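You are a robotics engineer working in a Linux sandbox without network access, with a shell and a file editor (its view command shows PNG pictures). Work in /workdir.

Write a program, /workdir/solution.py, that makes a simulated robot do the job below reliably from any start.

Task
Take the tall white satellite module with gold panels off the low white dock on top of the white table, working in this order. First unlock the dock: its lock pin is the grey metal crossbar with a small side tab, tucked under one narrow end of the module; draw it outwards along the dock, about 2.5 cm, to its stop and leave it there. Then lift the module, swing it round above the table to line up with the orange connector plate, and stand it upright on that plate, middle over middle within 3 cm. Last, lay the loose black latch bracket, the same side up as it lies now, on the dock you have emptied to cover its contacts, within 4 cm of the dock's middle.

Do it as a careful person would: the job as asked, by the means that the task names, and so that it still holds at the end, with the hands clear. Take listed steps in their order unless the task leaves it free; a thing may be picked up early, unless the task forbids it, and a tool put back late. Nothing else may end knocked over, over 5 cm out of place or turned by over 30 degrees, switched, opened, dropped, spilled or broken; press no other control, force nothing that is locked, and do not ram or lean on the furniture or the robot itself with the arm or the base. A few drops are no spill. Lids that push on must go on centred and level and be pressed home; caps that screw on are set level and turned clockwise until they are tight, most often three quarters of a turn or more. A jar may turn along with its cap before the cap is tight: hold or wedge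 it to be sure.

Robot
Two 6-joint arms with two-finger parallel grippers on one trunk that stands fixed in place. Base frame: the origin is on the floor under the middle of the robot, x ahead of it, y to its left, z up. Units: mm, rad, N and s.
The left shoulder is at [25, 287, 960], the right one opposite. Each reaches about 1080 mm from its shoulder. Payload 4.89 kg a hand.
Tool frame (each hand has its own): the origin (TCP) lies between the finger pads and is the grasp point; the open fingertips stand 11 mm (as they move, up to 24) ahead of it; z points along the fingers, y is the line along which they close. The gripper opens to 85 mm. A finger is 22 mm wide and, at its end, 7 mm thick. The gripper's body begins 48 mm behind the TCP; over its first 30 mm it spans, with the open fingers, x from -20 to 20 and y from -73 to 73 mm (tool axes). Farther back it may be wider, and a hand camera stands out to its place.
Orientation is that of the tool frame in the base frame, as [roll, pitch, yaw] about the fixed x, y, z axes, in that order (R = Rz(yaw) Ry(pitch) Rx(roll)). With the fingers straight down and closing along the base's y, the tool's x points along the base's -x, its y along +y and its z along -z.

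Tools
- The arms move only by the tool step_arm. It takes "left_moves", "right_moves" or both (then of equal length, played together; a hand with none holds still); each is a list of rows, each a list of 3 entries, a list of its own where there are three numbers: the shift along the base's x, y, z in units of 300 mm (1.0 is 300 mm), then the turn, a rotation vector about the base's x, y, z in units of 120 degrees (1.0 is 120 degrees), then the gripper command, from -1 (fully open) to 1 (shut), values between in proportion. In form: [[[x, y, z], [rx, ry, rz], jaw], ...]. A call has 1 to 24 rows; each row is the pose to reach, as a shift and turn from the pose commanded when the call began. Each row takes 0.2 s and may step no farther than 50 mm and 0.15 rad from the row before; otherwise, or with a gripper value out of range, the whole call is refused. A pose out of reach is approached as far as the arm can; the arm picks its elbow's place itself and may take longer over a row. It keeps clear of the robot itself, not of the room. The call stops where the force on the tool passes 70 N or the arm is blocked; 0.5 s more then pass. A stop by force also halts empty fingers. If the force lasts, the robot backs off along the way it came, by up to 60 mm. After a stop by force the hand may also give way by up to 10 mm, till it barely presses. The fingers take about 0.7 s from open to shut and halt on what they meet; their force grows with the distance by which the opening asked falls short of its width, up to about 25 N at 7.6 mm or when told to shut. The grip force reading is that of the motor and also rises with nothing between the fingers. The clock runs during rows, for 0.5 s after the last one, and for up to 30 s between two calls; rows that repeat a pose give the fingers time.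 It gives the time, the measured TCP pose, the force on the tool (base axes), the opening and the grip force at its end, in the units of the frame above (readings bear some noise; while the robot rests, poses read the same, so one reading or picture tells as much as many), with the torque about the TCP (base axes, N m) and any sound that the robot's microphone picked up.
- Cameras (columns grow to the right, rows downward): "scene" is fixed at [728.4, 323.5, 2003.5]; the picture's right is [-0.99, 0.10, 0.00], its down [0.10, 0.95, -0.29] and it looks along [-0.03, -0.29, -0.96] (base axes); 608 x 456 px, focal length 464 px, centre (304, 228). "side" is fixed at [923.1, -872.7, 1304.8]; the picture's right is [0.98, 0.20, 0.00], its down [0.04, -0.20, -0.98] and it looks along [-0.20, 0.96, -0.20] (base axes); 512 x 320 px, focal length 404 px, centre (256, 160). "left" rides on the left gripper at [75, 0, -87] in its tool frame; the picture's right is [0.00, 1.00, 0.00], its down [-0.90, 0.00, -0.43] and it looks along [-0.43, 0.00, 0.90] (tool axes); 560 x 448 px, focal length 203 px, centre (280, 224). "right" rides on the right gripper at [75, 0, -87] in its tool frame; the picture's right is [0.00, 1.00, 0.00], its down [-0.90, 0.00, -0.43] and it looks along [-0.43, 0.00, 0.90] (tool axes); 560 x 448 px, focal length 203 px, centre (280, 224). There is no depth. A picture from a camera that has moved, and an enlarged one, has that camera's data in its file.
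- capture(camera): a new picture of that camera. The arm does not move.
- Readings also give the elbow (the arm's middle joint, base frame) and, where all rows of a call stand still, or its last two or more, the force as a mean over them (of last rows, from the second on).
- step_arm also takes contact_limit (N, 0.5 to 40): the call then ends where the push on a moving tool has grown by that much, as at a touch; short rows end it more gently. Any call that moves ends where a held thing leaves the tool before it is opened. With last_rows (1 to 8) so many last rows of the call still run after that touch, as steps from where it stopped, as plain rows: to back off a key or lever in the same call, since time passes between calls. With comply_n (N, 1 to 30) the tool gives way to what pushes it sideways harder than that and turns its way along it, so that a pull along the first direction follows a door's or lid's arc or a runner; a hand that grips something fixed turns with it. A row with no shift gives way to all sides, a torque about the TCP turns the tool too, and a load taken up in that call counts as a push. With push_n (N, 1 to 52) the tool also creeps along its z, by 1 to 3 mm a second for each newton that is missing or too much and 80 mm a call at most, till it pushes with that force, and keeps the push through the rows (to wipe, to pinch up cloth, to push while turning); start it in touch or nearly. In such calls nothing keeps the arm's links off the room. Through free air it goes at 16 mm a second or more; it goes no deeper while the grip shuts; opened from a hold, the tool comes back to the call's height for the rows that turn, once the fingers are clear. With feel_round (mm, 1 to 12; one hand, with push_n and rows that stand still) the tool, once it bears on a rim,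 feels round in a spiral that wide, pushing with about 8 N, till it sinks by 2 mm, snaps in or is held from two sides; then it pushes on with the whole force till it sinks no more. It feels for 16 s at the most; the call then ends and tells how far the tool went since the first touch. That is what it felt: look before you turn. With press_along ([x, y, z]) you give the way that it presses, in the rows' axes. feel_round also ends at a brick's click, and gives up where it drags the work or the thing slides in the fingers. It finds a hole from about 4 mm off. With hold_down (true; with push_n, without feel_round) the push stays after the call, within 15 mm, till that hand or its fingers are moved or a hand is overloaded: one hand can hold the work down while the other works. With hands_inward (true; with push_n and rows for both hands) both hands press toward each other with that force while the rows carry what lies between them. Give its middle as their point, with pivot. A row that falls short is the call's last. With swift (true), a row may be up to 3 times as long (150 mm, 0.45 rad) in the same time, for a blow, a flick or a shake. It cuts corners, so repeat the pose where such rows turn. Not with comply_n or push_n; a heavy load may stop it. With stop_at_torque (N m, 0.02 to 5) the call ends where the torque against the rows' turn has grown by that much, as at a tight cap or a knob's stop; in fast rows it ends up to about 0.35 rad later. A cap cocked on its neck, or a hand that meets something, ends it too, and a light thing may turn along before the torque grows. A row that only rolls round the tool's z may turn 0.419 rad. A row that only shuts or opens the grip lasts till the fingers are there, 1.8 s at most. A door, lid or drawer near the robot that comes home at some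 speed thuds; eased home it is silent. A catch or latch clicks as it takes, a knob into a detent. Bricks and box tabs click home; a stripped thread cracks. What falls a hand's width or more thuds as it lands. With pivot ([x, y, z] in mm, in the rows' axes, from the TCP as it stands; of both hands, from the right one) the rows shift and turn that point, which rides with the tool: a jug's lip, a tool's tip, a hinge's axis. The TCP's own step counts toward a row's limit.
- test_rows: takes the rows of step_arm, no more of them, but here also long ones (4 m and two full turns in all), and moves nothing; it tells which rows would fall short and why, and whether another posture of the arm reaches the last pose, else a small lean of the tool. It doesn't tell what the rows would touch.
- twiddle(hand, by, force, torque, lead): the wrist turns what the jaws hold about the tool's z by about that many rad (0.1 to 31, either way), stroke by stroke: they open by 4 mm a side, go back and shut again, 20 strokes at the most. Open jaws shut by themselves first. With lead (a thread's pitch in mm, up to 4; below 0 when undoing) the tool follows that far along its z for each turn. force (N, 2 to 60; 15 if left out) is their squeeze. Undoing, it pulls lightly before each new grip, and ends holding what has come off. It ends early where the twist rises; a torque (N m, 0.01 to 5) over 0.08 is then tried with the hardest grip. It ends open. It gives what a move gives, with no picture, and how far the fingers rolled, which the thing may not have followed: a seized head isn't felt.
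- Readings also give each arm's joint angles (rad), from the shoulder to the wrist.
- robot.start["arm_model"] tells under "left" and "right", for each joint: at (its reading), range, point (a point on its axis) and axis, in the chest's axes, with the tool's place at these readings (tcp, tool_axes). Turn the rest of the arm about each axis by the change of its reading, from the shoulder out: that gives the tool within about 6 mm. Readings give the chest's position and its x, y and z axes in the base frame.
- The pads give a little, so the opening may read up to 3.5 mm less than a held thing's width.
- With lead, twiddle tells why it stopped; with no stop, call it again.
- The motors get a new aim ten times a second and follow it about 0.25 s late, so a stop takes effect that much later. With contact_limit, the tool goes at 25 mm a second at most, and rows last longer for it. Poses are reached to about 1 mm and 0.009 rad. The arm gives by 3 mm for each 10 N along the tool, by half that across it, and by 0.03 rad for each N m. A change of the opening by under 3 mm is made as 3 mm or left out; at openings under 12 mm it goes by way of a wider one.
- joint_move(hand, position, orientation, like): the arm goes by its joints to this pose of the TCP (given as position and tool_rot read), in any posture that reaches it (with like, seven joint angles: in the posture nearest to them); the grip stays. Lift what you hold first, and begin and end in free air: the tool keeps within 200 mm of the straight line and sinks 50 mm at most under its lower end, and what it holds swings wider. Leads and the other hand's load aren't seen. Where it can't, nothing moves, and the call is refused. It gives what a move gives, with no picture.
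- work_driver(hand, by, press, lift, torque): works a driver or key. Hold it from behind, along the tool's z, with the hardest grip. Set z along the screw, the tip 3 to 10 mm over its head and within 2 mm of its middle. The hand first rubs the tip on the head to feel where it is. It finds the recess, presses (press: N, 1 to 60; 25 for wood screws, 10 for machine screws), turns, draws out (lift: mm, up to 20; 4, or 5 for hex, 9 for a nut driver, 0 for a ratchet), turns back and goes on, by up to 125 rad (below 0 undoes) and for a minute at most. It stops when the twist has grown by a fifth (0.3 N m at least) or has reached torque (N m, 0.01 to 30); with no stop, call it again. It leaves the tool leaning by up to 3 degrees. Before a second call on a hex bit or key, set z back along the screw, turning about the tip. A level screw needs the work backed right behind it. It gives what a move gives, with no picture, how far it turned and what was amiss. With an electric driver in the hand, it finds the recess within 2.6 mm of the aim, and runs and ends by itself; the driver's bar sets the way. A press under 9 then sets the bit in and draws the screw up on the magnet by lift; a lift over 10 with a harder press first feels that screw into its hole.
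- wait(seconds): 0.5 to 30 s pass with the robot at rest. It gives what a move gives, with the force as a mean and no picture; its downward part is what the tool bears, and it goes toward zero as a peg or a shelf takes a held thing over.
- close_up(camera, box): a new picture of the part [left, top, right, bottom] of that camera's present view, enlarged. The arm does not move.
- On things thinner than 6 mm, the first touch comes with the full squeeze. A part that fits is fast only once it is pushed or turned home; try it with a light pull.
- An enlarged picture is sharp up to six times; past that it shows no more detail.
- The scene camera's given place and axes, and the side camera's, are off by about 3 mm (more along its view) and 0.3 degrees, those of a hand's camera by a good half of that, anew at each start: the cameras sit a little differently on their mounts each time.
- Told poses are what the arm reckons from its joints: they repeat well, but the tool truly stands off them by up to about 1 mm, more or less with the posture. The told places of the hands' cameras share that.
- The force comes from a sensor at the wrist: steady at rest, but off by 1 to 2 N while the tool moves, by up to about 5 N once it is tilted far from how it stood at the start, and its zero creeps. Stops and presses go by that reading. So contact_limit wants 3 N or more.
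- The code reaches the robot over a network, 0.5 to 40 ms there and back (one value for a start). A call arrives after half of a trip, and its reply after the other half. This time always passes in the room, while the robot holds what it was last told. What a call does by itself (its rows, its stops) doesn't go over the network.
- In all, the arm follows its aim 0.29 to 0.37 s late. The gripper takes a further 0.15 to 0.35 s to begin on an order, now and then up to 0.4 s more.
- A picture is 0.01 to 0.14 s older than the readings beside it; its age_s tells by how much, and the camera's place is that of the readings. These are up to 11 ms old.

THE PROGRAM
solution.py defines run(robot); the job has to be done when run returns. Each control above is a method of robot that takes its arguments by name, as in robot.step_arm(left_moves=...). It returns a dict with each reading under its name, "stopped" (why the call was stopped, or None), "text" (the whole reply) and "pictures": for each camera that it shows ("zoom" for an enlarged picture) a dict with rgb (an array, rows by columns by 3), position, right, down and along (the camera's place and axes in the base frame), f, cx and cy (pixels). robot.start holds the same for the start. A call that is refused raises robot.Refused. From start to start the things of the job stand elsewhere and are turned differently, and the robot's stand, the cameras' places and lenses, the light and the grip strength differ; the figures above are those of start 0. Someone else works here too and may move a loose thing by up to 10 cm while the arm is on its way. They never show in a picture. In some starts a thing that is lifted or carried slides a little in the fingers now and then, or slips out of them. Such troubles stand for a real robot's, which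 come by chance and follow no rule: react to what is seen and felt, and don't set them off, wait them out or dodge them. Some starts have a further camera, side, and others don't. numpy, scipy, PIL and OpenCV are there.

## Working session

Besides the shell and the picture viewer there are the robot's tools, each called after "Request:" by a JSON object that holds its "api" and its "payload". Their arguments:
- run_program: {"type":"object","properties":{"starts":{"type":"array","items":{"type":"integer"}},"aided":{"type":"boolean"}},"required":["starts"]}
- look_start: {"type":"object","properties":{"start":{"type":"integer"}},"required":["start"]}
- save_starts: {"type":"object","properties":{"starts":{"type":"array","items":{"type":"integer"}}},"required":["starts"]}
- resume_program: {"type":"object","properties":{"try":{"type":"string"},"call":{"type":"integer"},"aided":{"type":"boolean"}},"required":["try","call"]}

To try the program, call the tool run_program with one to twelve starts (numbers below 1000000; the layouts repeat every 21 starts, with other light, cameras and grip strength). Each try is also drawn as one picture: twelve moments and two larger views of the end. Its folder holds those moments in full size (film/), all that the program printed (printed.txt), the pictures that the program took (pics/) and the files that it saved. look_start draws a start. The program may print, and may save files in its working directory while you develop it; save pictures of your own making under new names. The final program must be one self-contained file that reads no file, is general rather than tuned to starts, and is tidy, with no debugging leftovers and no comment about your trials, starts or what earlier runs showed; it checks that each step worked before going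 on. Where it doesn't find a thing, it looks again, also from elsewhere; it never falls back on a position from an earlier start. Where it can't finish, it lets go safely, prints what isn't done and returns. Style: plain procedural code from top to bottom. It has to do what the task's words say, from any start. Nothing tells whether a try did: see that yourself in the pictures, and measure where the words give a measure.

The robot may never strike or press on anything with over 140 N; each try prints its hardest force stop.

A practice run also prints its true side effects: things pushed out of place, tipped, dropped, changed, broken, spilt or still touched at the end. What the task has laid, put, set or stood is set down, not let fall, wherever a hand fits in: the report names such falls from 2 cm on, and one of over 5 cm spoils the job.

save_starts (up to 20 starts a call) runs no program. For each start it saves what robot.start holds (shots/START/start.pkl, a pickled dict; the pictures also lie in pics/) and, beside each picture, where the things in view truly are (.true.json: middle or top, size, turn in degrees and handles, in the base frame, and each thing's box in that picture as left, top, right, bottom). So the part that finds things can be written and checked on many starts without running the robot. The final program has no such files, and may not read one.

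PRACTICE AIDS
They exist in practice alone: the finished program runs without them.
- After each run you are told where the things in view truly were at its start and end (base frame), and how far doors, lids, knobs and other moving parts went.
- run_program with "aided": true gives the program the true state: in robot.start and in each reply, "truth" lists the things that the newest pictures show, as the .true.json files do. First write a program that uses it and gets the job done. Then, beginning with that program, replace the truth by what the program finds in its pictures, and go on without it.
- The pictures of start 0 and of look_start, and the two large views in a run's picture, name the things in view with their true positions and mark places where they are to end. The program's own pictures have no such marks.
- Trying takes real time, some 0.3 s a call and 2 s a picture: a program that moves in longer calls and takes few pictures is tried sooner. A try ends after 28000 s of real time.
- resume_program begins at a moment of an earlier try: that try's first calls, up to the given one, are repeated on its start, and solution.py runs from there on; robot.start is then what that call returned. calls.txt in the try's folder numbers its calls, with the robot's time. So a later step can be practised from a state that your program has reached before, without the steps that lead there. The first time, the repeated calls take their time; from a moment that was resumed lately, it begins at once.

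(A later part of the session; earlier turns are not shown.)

```bash
cd /workdir; cp final_094.py solution.py; cat src/a_motion.py
```

```text
"""Unlock the dock, stand the module on the orange plate, lay the bracket on the dock.

Units are mm, degrees and N. A pose is a 4 x 4 matrix in the base frame. A thing's own frame has
its origin in the middle of its underside, x along its length and z up. The module's x points to
the lock pin's end, and the long hinge bar by which it is carried is on its -y side.
"""
from contextlib import suppress
from itertools import product
from types import SimpleNamespace

import cv2
import numpy as np
from scipy import ndimage
from scipy.spatial.distance import cdist
from scipy.spatial.transform import Rotation

X, Y, Z = np.eye(3)
HANDS = ('left', 'right')
OTHER = {'left': 'right', 'right': 'left'}


class Trouble(Exception):
    """A step did not work."""


# ---------------------------------------------------------------- poses

def shift(x=0.0, y=0.0, z=0.0):
    pose = np.eye(4)
    pose[:3, 3] = x, y, z
    return pose


def turn(axis, degrees):
    pose = np.eye(4)
    pose[:3, :3] = Rotation.from_rotvec(axis * np.radians(degrees)).as_matrix()
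    return pose


def level(x, y, z, yaw):
    return shift(x, y, z) @ turn(Z, yaw)


def about(point, axis, degrees):
    return shift(*point) @ turn(axis, degrees) @ shift(*-np.array(point, float))


def pointing(place, z, x):
    """The pose at this place whose z axis is z and whose x axis is nearest to x."""
    z = unit(z)
    x = unit(x - z * (z @ x))
    pose = shift(*place)
    pose[:3, :3] = np.column_stack([x, np.cross(z, x), z])
    return pose


def unit(v):
    return v / np.linalg.norm(v, axis=-1, keepdims=True)


def dot(a, b):
    return np.sum(a * b, axis=-1)


def inverse(pose):
    return np.linalg.inv(pose)


def apply(pose, points):
    return np.asarray(points, float) @ np.swapaxes(pose[..., :3, :3], -1, -2) + pose[..., None, :3, 3]


def spot(pose, x=0.0, y=0.0, z=0.0):
    return pose[..., :3, :] @ np.array([x, y, z, 1.0])


def yaw_of(pose):
    return np.degrees(np.arctan2(pose[1, 0], pose[0, 0]))


def tilt_of(pose):
    return np.degrees(np.arccos(np.clip(pose[2, 2], -1, 1)))


def wrap(degrees):
    return (degrees + 180) % 360 - 180


def gap(a, b):
    """Shift and rotation vector (rad) that lead from pose a to pose b."""
    return b[:3, 3] - a[:3, 3], Rotation.from_matrix(b[:3, :3] @ a[:3, :3].T).as_rotvec()


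def blend(a, b, part):
    move, spin = gap(a, b)
    pose = shift(*(a[:3, 3] + part * move))
    pose[:3, :3] = Rotation.from_rotvec(part * spin).as_matrix() @ a[:3, :3]
    return pose


# ---------------------------------------------------------------- the arms

ARM_BASE = np.array([60.0, -420.0, 960.0])      # the right arm's; the left arm is its mirror image
MIRROR = {'left': np.array([1, -1, 1]), 'right': np.array([1, 1, 1])}
UPPER_ARM, FOREARM, SIDE_STEP, WRIST, HAND = 425.0, 392.0, 134.0, 100.0, 242.0
JOINT_RANGE = np.array([[-2.8, 2.8], [-1.5, 1.85], [0.22, 2.7], [-1.05, 4.6], [0.3, 2.84], [-2.98, 2.98]])

# Balls that wrap an arm: upper arm, forearm, wrist, then the hand (place in the tool frame, radius).
HAND_BALLS = np.array([[0, 0, -170, 46], [0, 0, -115, 44], [75, 0, -87, 30], [-55, 0, -100, 24],
                       [0, 38, -62, 34], [0, -38, -62, 34], [0, 50, -25, 22], [0, -50, -25, 22],
                       [0, 44, 5, 15], [0, -44, 5, 15], [0, 0, 10, 16]], float)
RADII = np.concatenate([[58] * 7, [62, 50, 46, 44, 44, 44, 44, 44, 44, 48], [50, 50], HAND_BALLS[:, 3]])
LINKS, FINGERS = 19, 7                          # how many balls wrap the links and the fingers


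def joints(hand, poses):
    """Joint angles (rad) for tool poses, elbow up; nan where the arm cannot take the pose."""
    place, x, z = (poses[..., :3, k] * MIRROR[hand] for k in (3, 0, 2))
    wrist = place - HAND * z - ARM_BASE
    with np.errstate(invalid='ignore', divide='ignore'):
        q1 = np.arctan2(wrist[..., 1], wrist[..., 0]) - np.arcsin(SIDE_STEP / np.hypot(wrist[..., 0], wrist[..., 1]))
        out = np.stack([np.cos(q1), np.sin(q1), 0 * q1], -1)
        side = np.cross(Z, out)
        link = unit(np.cross(z, side))
        far, high = dot(wrist - WRIST * link, out), (wrist - WRIST * link)[..., 2]
        q3 = np.arccos((far ** 2 + high ** 2 - UPPER_ARM ** 2 - FOREARM ** 2) / (2 * UPPER_ARM * FOREARM))
        q2 = np.arctan2(far, high) - np.arctan2(FOREARM * np.sin(q3), UPPER_ARM + FOREARM * np.cos(q3))
        q4 = (q2 + q3 - np.arctan2(-link[..., 2], dot(link, out)) + 1.3) % (2 * np.pi) - 1.3
        q6 = np.arctan2(dot(np.cross(x, link), z), -dot(link, x))
        q = np.stack([q1, q2, q3, q4, np.arccos(dot(z, side)), q6], -1)
        fine = np.all((q > JOINT_RANGE[:, 0]) & (q < JOINT_RANGE[:, 1]), -1)
    return np.where(fine[..., None], q, np.nan)


def reaches(hand, poses):
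    return np.isfinite(joints(hand, poses)[..., 0])


def posture(hand, q):
    """Tool poses, and the middles of the balls that wrap the arm, for joint angles."""
    q1, q2, q3, q4, q5, q6 = np.moveaxis(np.asarray(q)[..., None], -2, 0)
    out = np.cos(q1) * X + np.sin(q1) * Y
    side = np.cross(Z, out)
    elbow = ARM_BASE + UPPER_ARM * (np.sin(q2) * out + np.cos(q2) * Z)
    end = elbow + FOREARM * (np.sin(q2 + q3) * out + np.cos(q2 + q3) * Z)
    link = np.cos(q2 + q3 - q4) * out - np.sin(q2 + q3 - q4) * Z
    wrist = end + SIDE_STEP * side + WRIST * link
    z = np.cos(q5) * side + np.sin(q5) * np.cross(side, link)
    x = np.cross(link, z) * np.sin(q6) - link * np.cos(q6)
    balls = [ARM_BASE + (elbow - ARM_BASE) * k + 138 * side for k in np.linspace(0.2, 1, 7)]
    balls += [elbow + (end - elbow) * k + 7 * side for k in np.linspace(0, 1, 10)]
    balls += [end + SIDE_STEP * side, wrist]
    place, x, z = (wrist + HAND * z) * MIRROR[hand], x * MIRROR[hand], z * MIRROR[hand]
    poses = np.zeros(place.shape[:-1] + (4, 4))
    poses[..., :3, :] = np.stack([x, np.cross(z, x), z, place], -1)
    poses[..., 3, 3] = 1
    return poses, np.concatenate([np.stack(balls, -2) * MIRROR[hand], apply(poses, HAND_BALLS[:, :3])], -2)


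def tool(job, hand):
    pose = shift(*job.reading[hand + '_position'])
    pose[:3, :3] = Rotation.from_euler('xyz', job.reading[hand + '_tool_rot']).as_matrix()
    return pose


def angles(job, hand):
    return np.delete(job.reading[hand + '_joint angles'], 2)


def opening(job, hand):
    return job.reading[hand + '_opening']


def force(job, hand):
    return np.array(job.reading[hand + '_contact_force'])


# ---------------------------------------------------------------- keeping clear

TABLE = 920.0
SIZE = {'module': (252, 112, 250), 'dock': (280, 128, 74), 'plate': (208, 133, 45), 'bracket': (148, 111, 21)}
BOXES = {**{name: [size] for name, size in SIZE.items()}, 'module': [(252, 112, 205), (214, 104, 233), (158, 112, 250)]}
CHEST = (shift(20, 0, 0), (300, 1100, 900))
NECK = (shift(-100, 0, 900), (200, 100, 800))
ARM_GAP = 60.0                                  # the robot does not let its arms come nearer than this


def box_distance(points, pose, size):
    beyond = np.abs(apply(inverse(pose), points) - [0, 0, size[2] / 2]) - np.array(size) / 2
    return np.linalg.norm(np.maximum(beyond, 0), axis=-1) + np.minimum(beyond.max(-1), 0)


def room(job, hand, q, touching=(), skip=(), others=None):
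    """Clearance of the arm at joint angles q, with the other arm as it is or in each of the postures
    given. The fingers may meet the things that they are touching, and the hand may then go low."""
    balls = posture(hand, q)[1]
    clear = np.minimum(box_distance(balls, *CHEST), box_distance(balls, *NECK))
    for other in posture(OTHER[hand], [angles(job, OTHER[hand])] if others is None else others)[1]:
        clear = np.minimum(clear, (cdist(balls.reshape(-1, 3), other) - RADII).min(-1).reshape(clear.shape) - ARM_GAP)
    outer, inner = slice(LINKS + 1, None), slice(0, LINKS - 2, 2)
    own = np.linalg.norm(balls[..., outer, None, :] - balls[..., None, inner, :], axis=-1) - RADII[inner]
    clear[..., outer] = np.minimum(clear[..., outer], own.min(-1))
    arm = slice(3, -FINGERS if touching else None)
    clear[..., arm] = np.minimum(clear[..., arm], balls[..., arm, 2] - TABLE - (0 if touching else 45))
    for name, pose in job.things.items():
        part = slice(-FINGERS if name in touching else None)
        for size in BOXES[name] * (name not in skip):
            clear[..., part] = np.minimum(clear[..., part], box_distance(balls[..., part, :], pose, size))
    return np.nan_to_num((clear - RADII).min(-1), nan=-1e3)


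def joint_line(a, b):
    count = 2 + int(np.abs(b - a) @ [30, 28, 20, 12, 9, 7] * 0.6)
    return np.linspace(a, b, count)


def route(job, hand, goal, attempt=0):
    """Joint angles along a free way to the goal's joint angles, by a point in between if need be."""
    start = angles(job, hand)
    need = min(25, *(room(job, hand, np.array([start, goal])) - 3))
    spread = np.random.default_rng(attempt).normal(size=(600, 6)) * [0.45, 0.4, 0.4, 0.5, 0.4, 0.4]
    share = np.linspace(0, 1, 5)[np.arange(600) % 5, None]
    vias = np.clip(start + share * (goal - start) + spread * np.linspace(0, 1.5, 600)[:, None], *JOINT_RANGE.T)
    vias = vias[room(job, hand, vias) > need]
    length = np.linalg.norm(vias - start, axis=1) + np.linalg.norm(vias - goal, axis=1)
    for via in [start, *vias[np.argsort(length)]][30 * attempt:]:
        way = np.vstack([joint_line(start, via), joint_line(via, goal)])
        if room(job, hand, way).min() > need:
            return way
    return None


# ---------------------------------------------------------------- moving

def send(job, hand, poses, **options):
    """One step_arm call through these tool poses. False if it was stopped."""
    here = tool(job, hand)
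    steps = [gap(here, pose) for pose in poses]
    jaw = float(np.clip(1 - job.jaw[hand] / 42.5, -1, 1))
    rows = [[(move / 300).tolist(), (spin / np.radians(120)).tolist(), jaw] for move, spin in steps]
    job.reading = job.robot.step_arm(**{hand + '_moves': rows}, **options)
    return not job.reading['stopped']


def follow(job, hand, way, pace=42.0, **options):
    """Moves the tool along a list of poses by at most pace mm a row. False if it was stopped."""
    way = [tool(job, hand), *way]
    spans = [max(np.linalg.norm(move), 320 * np.linalg.norm(spin), 1e-6) for move, spin in map(gap, way, way[1:])]
    marks = np.concatenate([[0], np.cumsum(spans)])
    calls = int(marks[-1] // (20 * pace)) + 1
    for begin in np.arange(calls) * marks[-1] / calls:
        count = int(marks[-1] / calls // pace) + 1
        strides = np.ones(1) if count == 1 else np.concatenate([[0.5], np.ones(count - 1), [0.5]])
        stops = np.interp(begin + np.cumsum(strides) / strides.sum() * marks[-1] / calls, marks, np.arange(len(way)))
        index = np.minimum(stops.astype(int), len(way) - 2)
        poses = [blend(way[k], way[k + 1], stop - k) for k, stop in zip(index, stops)]
        if not send(job, hand, poses, **options) or np.linalg.norm(gap(tool(job, hand), poses[-1])[0]) > 15:
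            return False
    return True


def set_jaw(job, hand, width):
    job.jaw[hand] = width
    send(job, hand, [tool(job, hand)])


def parked(hand):
    return pointing(np.array([290.0, -500, 1270]) * MIRROR[hand], -Z, -X)


def travel(job, hand, goal):
    """Takes the empty hand to a tool pose by a free way, and by another if the arm falls short."""
    if not reaches(hand, goal):
        raise Trouble(f'the {hand} arm does not reach its goal')
    q = joints(hand, goal)
    for attempt in range(3):
        if np.abs(q - angles(job, hand)).max() < 0.005:
            return
        way = route(job, hand, q, attempt)
        if way is None and not np.allclose(goal, parked(hand)):
            park(job, OTHER[hand])
            park(job, hand)
            way = route(job, hand, q, attempt)
        if way is not None and follow(job, hand, posture(hand, way)[0]):
            return
    raise Trouble(f'the {hand} arm found no free way')


def park(job, hand):
    if hand != job.holder:
        travel(job, hand, parked(hand))


# ---------------------------------------------------------------- pictures

def camera_pose(picture):
    return pointing(picture['position'], np.array(picture['along'], float), np.array(picture['right'], float))


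def project(picture, points):
    seen = apply(inverse(picture['pose']), points)
    return picture['f'] * seen[..., :2] / np.maximum(seen[..., 2:], 1) + [picture['cx'] - 0.5, picture['cy'] - 0.5]


def lens(job, camera):
    """The camera's data as it stands now."""
    first = job.lenses[camera]
    return dict(first, pose=tool(job, camera) @ first['pose']) if camera in HANDS else first


def snap(job, camera, points=None):
    """A new picture, enlarged on these points if they are given."""
    view = lens(job, camera)
    full = np.array([view['cx'], view['cy']]) * 2
    if points is None:
        picture = job.robot.capture(camera=camera)['pictures'][camera]
    else:
        pixels = project(view, points)
        size = full * np.clip(np.max(np.ptp(pixels, axis=0) / full), 1 / 6, 1)
        corner = np.clip((pixels.min(0) + pixels.max(0) - size) / 2, 0, full - size)
        box = [int(side) for side in (*corner, *(corner + size))]
        picture = job.robot.close_up(camera=camera, box=box)['pictures']['zoom']
    return dict(picture, pose=camera_pose(picture), camera=camera)


def corners(pose, size, margin=0.0):
    signs = np.array(list(product((-1, 1), repeat=3)))
    return apply(pose, signs * (np.array(size) / 2 + margin) + [0, 0, size[2] / 2])


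def viewpoint(job, hand, target, towards, distance, hidden_by=(), others=()):
    """Takes the hand's camera to where it sees the target from about this direction and distance,
    clear of the postures that the other arm is going to take. False if there is no such place."""
    if hand == job.holder:
        return False
    mount = job.lenses[hand]['pose'][:3, 3]
    bearing, rise = np.degrees(np.arctan2(towards[1], towards[0])), np.degrees(np.arcsin(unit(towards)[2]))
    poses, costs = [], []
    for swing, lift, far, roll in product(range(-90, 91, 10), (-20, -10, 0, 10, 20), (1, 1.25, 1.6), (0, 90, 180, 270)):
        frame = shift(*target) @ turn(Z, bearing + swing) @ turn(Y, -90 - np.clip(rise + lift, 5, 88))
        poses.append(frame @ shift(0, 0, -far * distance) @ turn(Z, roll) @ shift(*-mount))
        costs.append(abs(swing) + 1.5 * abs(lift) + 60 * (far - 1))
    poses = np.array(poses)
    q = joints(hand, poses)
    sight = np.linspace(spot(poses, *mount), target, 14, axis=1)[:, :-2]
    others = np.array([angles(job, OTHER[hand]), *others])
    free = (np.linalg.norm(sight[:, :, None] - posture(OTHER[hand], others[0])[1], axis=-1) - RADII).min((1, 2)) > 40
    for name in hidden_by:
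        if name in job.things:
            free &= box_distance(sight, job.things[name], SIZE[name]).min(1) > 40
    costs = costs + 4 * np.abs(q - angles(job, hand)).sum(1)
    usable = np.flatnonzero(free & (room(job, hand, q, others=others) > 30))
    for k in usable[np.argsort(costs[usable])][:8]:
        if route(job, hand, q[k]) is not None:
            with suppress(Trouble):
                travel(job, hand, poses[k])
                return True
    return False


def begin(robot):
    job = SimpleNamespace(robot=robot, reading=robot.start, things={}, lenses={}, holder=None)
    job.jaw = dict.fromkeys(HANDS, 85.0)
    for camera in ('scene', *HANDS):
        picture = robot.start['pictures'][camera]
        carrier = tool(job, camera) if camera in HANDS else np.eye(4)
        job.lenses[camera] = dict(picture, pose=inverse(carrier) @ camera_pose(picture))
    return job
```

```bash
cd /workdir; cat src/b_vision.py src/c_find.py
```

```text
# ---------------------------------------------------------------- what the things look like

GOLD, ORANGE, DARK, PALE = range(4)


def colour_maps(picture):
    """How gold, orange, dark and pale (not gold) each pixel is; edges are steps of 0.1 to 0.4."""
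    if 'maps' not in picture:
        red, green, blue = np.moveaxis(cv2.GaussianBlur(picture['rgb'].astype(np.float32), (0, 0), 0.8), -1, 0)
        orange = (red - green) / (red + green + 20)
        gold = (green - blue) / (green + blue + 20) - 1.5 * np.maximum(orange - 0.1, 0)
        picture['maps'] = np.array([gold, orange, -0.25 * np.log(np.maximum(red, np.maximum(green, blue)) + 10), -gold])
    return picture['maps']


def mirrored(points):
    return [(side * x, y) for x, y in points for side in (1, -1)]


def slab(points, *heights):
    return np.array([(x, y, z) for x, y in points for z in heights], float)


def barrel(begin, end, y, z, radius):
    around = np.linspace(0, 2 * np.pi, 20, endpoint=False)
    return np.array([(x, y + radius * np.cos(a), z + radius * np.sin(a)) for x in (begin, end) for a in around])


# The module is a square box between two white walls. Each of its four faces has a gold panel, a long hinge bar
# along one wall and two short barrels along the other. The faces' frames, from its middle: top, ends, foot.
MIDDLE = shift(0, 0, 125.2)
FACES = MIDDLE @ [np.eye(4), turn(Y, -90), turn(Z, 180) @ turn(Y, -90), turn(Y, 180)]
MARKERS = [(80, 88), (86, -79.7), (-80, -87.3), (-86, 80.2)]


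def module_shape():
    """Convex parts as (colour, corners, the way it faces). Parts of no colour only hide others."""
    panel = slab(mirrored([(83.7, 35.4), (83.7, -35.4), (60.2, -45.3), (65.4, 45.1)]), 105.7)
    hinges = [barrel(-54, 54, -45.5, 115, 10), barrel(54, 78, 45.5, 115, 10), barrel(-78, -54, 45.5, 115, 10)]
    parts = [(PALE, np.array([(0, -11, 231), (-9.5, -36, 231), (9.5, -36, 231), (0, -36, 246)]), Z)]
    for face in FACES:
        parts += [(GOLD, apply(face, panel), face[:3, 2])]
        parts += [(None, apply(face, hinge), face[:3, 2]) for hinge in hinges]
    for (x, z), side in product(MARKERS, (1, -1)):
        square = [(x + a, 50.2 * side, z + b) for a, b in product((-5.8, 5.8), repeat=2)]
        parts += [(DARK, apply(MIDDLE, square), side * Y)]
    return parts


def plate_shape():
    around = np.radians([0, 30, 60, 90])
    bend = [(96.3 + 7 * np.cos(a), side * (46.6 + 7 * np.sin(a))) for a in around for side in (1, -1)]
    hinges = [barrel(*row, 34.5, 10.1) for row in [(-51.7, 51.7, 56), (52, 101.4, -56), (-101.4, -52, -56)]]
    return [(ORANGE, part, None) for part in [slab(mirrored(bend), 2.1, 25.9), *hinges]]


def bracket_shape():
    half = slab([(0, 32.9), (65.7, 37.1), (73.6, 15), (73.6, -15), (65.7, -35.8), (0, -33.6)], 0.5, 7.4)
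    hinges = [barrel(44.3, 65.7, 46, 10.9, 8.9), barrel(25.4, 46.6, -46, 10.9, 8.9)]
    return [(DARK, part * [side, 1, 1], None) for part in [half, *hinges] for side in (1, -1)]


SHAPES = {'module': module_shape(), 'plate': plate_shape(), 'bracket': bracket_shape()}


# ---------------------------------------------------------------- finding things

def outline(picture, name, pose):
    """Points on the thing's visible edges (own frame), their outward normals in the picture, their colours."""
    height, width = picture['rgb'].shape[:2]
    eye = spot(inverse(pose) @ picture['pose'])
    covered = np.zeros((height, width), np.uint8)
    if 'in_front' in picture:
        cv2.fillConvexPoly(covered, cv2.convexHull(project(picture, picture['in_front']).astype(np.int32)), 1)
    rows = []
    for colour, points, facing in SHAPES[name]:
        if facing is not None and unit(eye - points.mean(0)) @ facing < 0.2:
            continue
        pixels = project(picture, apply(pose, points))
        ring = cv2.convexHull(pixels.astype(np.float32), returnPoints=False)[:, 0]
        if facing is None or colour is None:
            cv2.fillConvexPoly(covered, np.round(np.clip(pixels[ring], -1e4, 1e4) * 8).astype(np.int32), 1, shift=3)
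        for a, b in zip(ring, np.roll(ring, -1)):
            along = pixels[b] - pixels[a]
            count = int(np.linalg.norm(points[b] - points[a]) / 4 + 0.3)
            if colour is not None and count and np.linalg.norm(along) > 4:
                normal = unit(np.array([along[1], -along[0]]))
                shares = (np.arange(count) + 0.5) / count
                rows += [(*(points[a] + k * (points[b] - points[a])), *normal, colour) for k in shares]
    rows = np.array(rows).reshape(-1, 6)
    outside = np.round(project(picture, apply(pose, rows[:, :3])) + 3 * rows[:, 3:5]).astype(int)
    shown = np.all((outside > 3) & (outside < [width - 4, height - 4]), 1)
    shown[shown] = covered[outside[shown, 1], outside[shown, 0]] == 0
    return rows[shown, :3], rows[shown, 3:5], rows[shown, 5]


def contrast(picture, pixels, normals, colours, reach):
    """By how much each edge's colour is stronger just inside than just outside."""
    def sample(at):
        where = [np.broadcast_to(colours, at.shape[:-1]), at[..., 1], at[..., 0]]
        return ndimage.map_coordinates(colour_maps(picture), where, order=1, mode='nearest')
    return sample(pixels - reach * normals) - sample(pixels + reach * normals)


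def scale(picture, pose):
    """Pixels to the millimetre at this place."""
    return picture['f'] / max(spot(inverse(picture['pose']) @ pose)[2], 50)


def best_of(picture, name, poses, span, upright):
    """Of these poses, each moved by up to span (along the table if upright, else across the view),
    the one whose edges fit best."""
    steps = np.array(list(product(np.arange(-span, span + 1, 3.0), repeat=2)))
    moves = steps @ (np.array([X, Y]) if upright else picture['pose'][:3, :2].T)
    best = (-np.inf, poses[0])
    for pose in poses:
        points, normals, colours = outline(picture, name, pose)
        if len(points) > 10:
            pixels = project(picture, apply(pose, points) + moves[:, None])
            reach = max(2.5 * scale(picture, pose), 1.5)
            scores = np.minimum(contrast(picture, pixels, normals, colours, reach), 0.15).mean(1)
            best = max(best, (scores.max(), shift(*moves[scores.argmax()]) @ pose), key=lambda entry: entry[0])
    return best[1]


def edges(picture, name, pose, span):
    """The outline's points, normals, the pixels where an edge lies within span (mm), and whether it does."""
    points, normals, colours = outline(picture, name, pose)
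    pixels = project(picture, apply(pose, points))
    offsets = np.linspace(-1, 1, 41) * max(span * scale(picture, pose), 2.5)
    steps = contrast(picture, pixels + offsets[:, None, None] * normals, normals, colours, 1.5)
    peak = steps.argmax(0)
    found = (steps.max(0) > 0.035) & (peak > 0) & (peak < 40)
    return points, normals, pixels + offsets[peak, None] * normals, found


def fit(picture, name, pose, upright=True):
    """Refines a pose on the picture's edges. Gives it with the share of the outline that was found there."""
    slack = np.array([50, 50, 3, 0.005, 0.005, 0.3] if upright else [50, 50, 50, 0.3, 0.3, 0.3])
    centre = spot(pose, 0, 0, SIZE[name][2] / 2)
    change = np.zeros(6)

    def moved(by):
        spun = np.eye(4)
        spun[:3, :3] = Rotation.from_rotvec(by[3:]).as_matrix()
        return shift(*(centre + by[:3])) @ spun @ shift(*-centre) @ pose

    for span in (8, 5, 4, 3, 2, 2):
        points, normals, seen, found = edges(picture, name, moved(change), span)
        if found.sum() < 12:
            return pose, 0.0

        def misses(by):
            return dot(project(picture, apply(moved(by), points)) - seen, normals)

        for _ in range(3):
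            miss = misses(change)
            slope = np.array([misses(change + 1e-3 * step) - miss for step in np.eye(6)]).T / 1e-3
            weight = found / (1 + (miss / max(0.25 * span * scale(picture, pose), 0.7)) ** 2) ** 2
            stiffness = slope.T * weight @ slope + np.diag(slack ** -2)
            change -= np.linalg.solve(stiffness, slope.T * weight @ miss + change / slack ** 2)
    return moved(change), float(np.mean(found & (np.abs(misses(change)) < max(0.8 * scale(picture, pose), 1.0))))


def search(picture, name, groups, span, upright=True):
    """The best fit that is reached from any of these groups of poses, and its share of the outline."""
    best = (groups[0][0], 0.0)
    for poses in groups:
        first = fit(picture, name, best_of(picture, name, poses, span, upright), upright)
        best = max(best, first, fit(picture, name, first[0], upright), key=lambda entry: entry[1])
        if best[1] > 0.9:
            break
    return best


GRID = 4.0
GRID_POINTS = np.stack(np.meshgrid(np.arange(250, 1350, GRID), np.arange(-950, 1000, GRID)), -1)


def from_above(picture, image, height):
    """The image laid out on the level plane at this height."""
    pixels = project(picture, np.dstack([GRID_POINTS, np.full(GRID_POINTS.shape[:2], height)])).astype(np.float32)
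    return cv2.remap(image, pixels[..., 0], pixels[..., 1], cv2.INTER_LINEAR)


def table_colour(picture):
    pixels = picture['rgb'].reshape(-1, 3)[::7].astype(np.float32)
    light = pixels.min(1)
    return np.median(pixels[light >= np.percentile(light, 60)], axis=0)


def strength(picture, colour):
    """How plainly each pixel has this colour, from 0 to 1."""
    white = colour_maps({'rgb': np.tile(table_colour(picture), (3, 3, 1))})[colour, 1, 1]
    low, high = {GOLD: (0.07, 0.16), ORANGE: (0.10, 0.20), DARK: (0.22, 0.34)}[colour]
    return np.clip((colour_maps(picture)[colour] - white - low) / (high - low), 0, 1)


def peaks(scores, yaws, least, height):
    """Level poses at the best few places of these score maps, one map for each yaw."""
    top, yaw = np.max(scores, 0), yaws[np.argmax(scores, 0)]
    cells = np.argwhere((top == ndimage.maximum_filter(top, 25)) & (top > least))
    cells = sorted(map(tuple, cells), key=lambda cell: -top[cell])[:3]
    return [level(*GRID_POINTS[cell], height, yaw[cell]) for cell in cells]


def candidates(picture, name, foot):
    """The likeliest places of the thing, standing at this height, in a whole picture."""
    seen = SHAPES[name][1:2] if name == 'module' else SHAPES[name]
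    colour, parts = seen[0][0], [points for _, points, _ in seen]
    coloured = from_above(picture, strength(picture, colour), foot + parts[0][:, 2].max())
    yaws = np.arange(0, 360, 7.5)
    scores = []
    for yaw in yaws:
        inside = np.zeros((75, 75), np.uint8)
        for points in parts:
            ring = cv2.convexHull(np.round((apply(turn(Z, yaw), points)[:, :2] / GRID + 37) * 8).astype(np.int32))
            cv2.fillConvexPoly(inside, ring, 1, shift=3)
        around = cv2.dilate(inside, np.ones((9, 9), np.uint8)) - inside
        kernel = inside / inside.sum() - around / around.sum()
        scores.append(cv2.filter2D(coloured, -1, kernel, borderType=cv2.BORDER_CONSTANT))
    return peaks(scores, yaws, 0.3, foot)


def toppled_candidates(picture):
    """The likeliest pose of the module if it lies on one wall: four small dark markers on a white square."""
    dark = from_above(picture, colour_maps(picture)[DARK], TABLE + 110)
    ring = np.round(np.hypot(*np.mgrid[-3:4, -3:4])) == 3
    spots = np.clip(dark - ndimage.maximum_filter(dark, footprint=ring), 0, 0.04)
    spots = cv2.GaussianBlur(ndimage.maximum_filter(spots, 5), (0, 0), 1.5) / 0.16
    shade = ndimage.uniform_filter(from_above(picture, strength(picture, DARK), TABLE + 110), 32)
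    yaws = np.arange(0, 90, 2)
    squares = [np.round(apply(turn(Z, yaw), slab(product((-83.5, 83.5), repeat=2), 0)) / GRID) for yaw in yaws]
    scores = [sum(np.roll(spots, (-y, -x), (0, 1)) for x, y, _ in square.astype(int)) - shade for square in squares]
    return [pose @ turn(X, 90) @ inverse(MIDDLE) for pose in peaks(scores, yaws, 0.4, TABLE + 55)[:1]]


def hinge_match(picture, pose):
    """How well the hinges round the module's near wall agree with the picture. Their brass is streaked with
    light: on both sides of the white sleeve where there is a long bar, farther out where there are short barrels."""
    score = 0
    for face, (begin, end, weight) in product(pose @ FACES, [(1, 12, -0.3), (23, 48, 1), (59, 74, -0.7)]):
        side = np.sign(spot(inverse(face) @ picture['pose'])[1])
        points = slab(mirrored(product(range(begin, end, 2), [45.5 * side])), *np.linspace(110, 122, 9))
        pixels = project(picture, apply(face, points)).T[::-1]
        shades = ndimage.map_coordinates(colour_maps(picture)[DARK], pixels, order=1, mode='nearest')
        streaks = np.abs(np.diff(shades.reshape(-1, 2, 9).mean(0))).mean(1)
        score -= side * (weight * np.log(streaks + 0.002).mean() + 0.15)
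    return score


def way_up(picture, pose):
    """Of the eight poses in which the module's box fills the same place, the one that its hinges show."""
    turns = [turn(Z, flip) @ turn(Y, quarter) for flip in (0, 180) for quarter in (0, 90, 180, 270)]
    poses = pose @ MIDDLE @ turns @ inverse(MIDDLE)
    scores = [hinge_match(picture, turned) for turned in poses]
    return poses[np.argmax(scores)] if max(scores) > scores[0] + 0.8 else pose


# The heights at which each thing may stand: first where it starts, then where else it may come to rest.
DOCKED = TABLE + 55
STANDS = {'module': (DOCKED, TABLE, TABLE + 27, TABLE + 44), 'plate': (TABLE,), 'bracket': (TABLE, TABLE + 73)}


def nearest_stand(name, z):
    return min(STANDS[name], key=lambda height: abs(height - z))


def standing(name, pose):
    """The pose made exactly level at one of the thing's heights, if it is nearly so."""
    height = nearest_stand(name, pose[2, 3])
    if tilt_of(pose) > 1.5 or abs(height - pose[2, 3]) > 8:
        return pose
    return level(*spot(pose, 0, 0, 15)[:2], height, yaw_of(pose))


def twisted(pose, twists):
    return [pose @ turn(Z, twist) for twist in twists]


def likeness(picture, name, pose):
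    """The share of the outline that has the thing's colour well inside it and not well outside it."""
    points, normals, colours = outline(picture, name, pose)
    pixels = project(picture, apply(pose, points))
    steps = contrast(picture, pixels, normals, colours, max(3 * scale(picture, pose), 1.5))
    return np.sum(steps > 0.1) / max(len(steps), 1)


def level_fit(picture, name, guess):
    """The best fit of the thing standing level near a guess, either way round."""
    fits = [search(picture, name, [twisted(guess, half_turn + np.array([-4, 0, 4]))], 15) for half_turn in (0, 180)]
    return max(fits, key=lambda entry: entry[1] + 2 * likeness(picture, name, entry[0]))


def askew_fit(picture, name, guess):
    """The best fit of the thing near a guess if it has been dropped and one of its sides is propped up."""
    eye, half = picture['pose'][:3, 3], SIZE[name][2] / 2
    ray = spot(guess, 0, 0, half) - eye
    foot = nearest_stand(name, corners(guess, SIZE[name])[:, 2].min())
    groups = []
    for half_turn, way in product((0, 180), range(0, 360, 90)):
        groups.append([])
        for tilt, aside, twist in product((8, 16, 24, 32, 40), (-30, 0, 30), (-8, 0, 8)):
            axis = turn(Z, way + aside)[:3, 0]
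            pose = turn(Z, yaw_of(guess) + half_turn + twist) @ turn(axis, tilt) @ shift(0, 0, -half)
            height = foot - corners(pose, SIZE[name], -3)[:, 2].min()
            groups[-1].append(shift(*eye + ray * (height - eye[2]) / ray[2]) @ pose)
    return search(picture, name, groups, 15, upright=False)


def toppled_fit(picture, guess):
    """The best fit of the module near a guess if it lies on one wall, flat or propped up."""
    guess = way_up(picture, guess)
    wall = spot(guess @ MIDDLE) + 50 * Z
    tilts = [about(wall, turn(Z, way)[:3, 0], tilt) for tilt, way in [(0, 0), *product((12, 24), range(0, 360, 45))]]
    return search(picture, 'module', [[tilt @ guess] for tilt in tilts], 12, upright=False)


def whole_views(job):
    """Whole pictures of the table: the scene camera's, then the hands' from several places."""
    for hand in HANDS:
        park(job, hand)
    yield snap(job, 'scene')
    for y in (-200, 200, -550, 550):
        hand = 'left' if y > 0 else 'right'
        if viewpoint(job, hand, np.array([780.0, y, TABLE]), np.array([-0.5, 0, 1]), 620):
            yield snap(job, hand)
            park(job, hand)


def sightings(job, name):
    """Poses in which the thing is seen on the table, view by view, the likeliest first. Each likely
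    place is enlarged, and the thing is tried there at each of its heights, level and then toppled or askew."""
    feet = STANDS[name] if 'dock' in job.things else STANDS[name][:1]
    for picture in whole_views(job):
        eye, looks = picture['pose'][:3, 3], []
        for guess in candidates(picture, name, np.mean(feet)):
            close = snap(job, picture['camera'], corners(guess, SIZE[name], 35))
            ray = spot(guess, 0, 0, SIZE[name][2]) - eye
            looks += [(close, shift(*ray * (foot - guess[2, 3]) / ray[2]) @ guess) for foot in feet]
        fits = []
        for close, guess in looks:
            pose, share = level_fit(close, name, guess)
            fits.append((level(*pose[:2, 3], guess[2, 3], yaw_of(pose)), share))
        if name == 'module' and 'dock' in job.things and all(share < 0.75 for _, share in fits):
            for guess in toppled_candidates(picture):
                fits.append(toppled_fit(snap(job, picture['camera'], corners(guess, SIZE[name], 35)), guess))
        if name != 'plate' and all(share < 0.75 for _, share in fits):
            fits += [(pose, share - 0.05) for pose, share in (askew_fit(close, name, guess) for close, guess in looks)]
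        fits = [(pose, share) for pose, share in fits if corners(pose, SIZE[name])[:, 2].mean() > TABLE - 25]
        for pose, share in sorted(fits, key=lambda entry: -entry[1])[:2]:
            log(job, 'sighting', name, picture['camera'], pose, share)
            if share > (0.45 if name == 'plate' else 0.6):
                yield pose
    raise Trouble(f'the {name} was not found')


def locate(job, name):
    job.things[name] = next(sightings(job, name))


def clutter(job):
    """Where the scene camera sees something other than bare table, on the grid."""
    picture = snap(job, 'scene')
    colours = (cv2.GaussianBlur(picture['rgb'].astype(np.float32), (0, 0), 1) + 5) / (table_colour(picture) + 5)
    bare = (colours.max(-1) > 0.5) & (colours.max(-1) < 1.35 * colours.min(-1))
    job.clutter = ndimage.binary_opening(from_above(picture, bare.astype(np.float32), TABLE + 15) < 0.5, iterations=2)


def look_up(grid, points):
    cells = np.round((points[..., :2] - GRID_POINTS[0, 0]) / GRID).astype(int)
    rows, columns = grid.shape
    return grid[np.clip(cells[..., 1], 0, rows - 1), np.clip(cells[..., 0], 0, columns - 1)]
```

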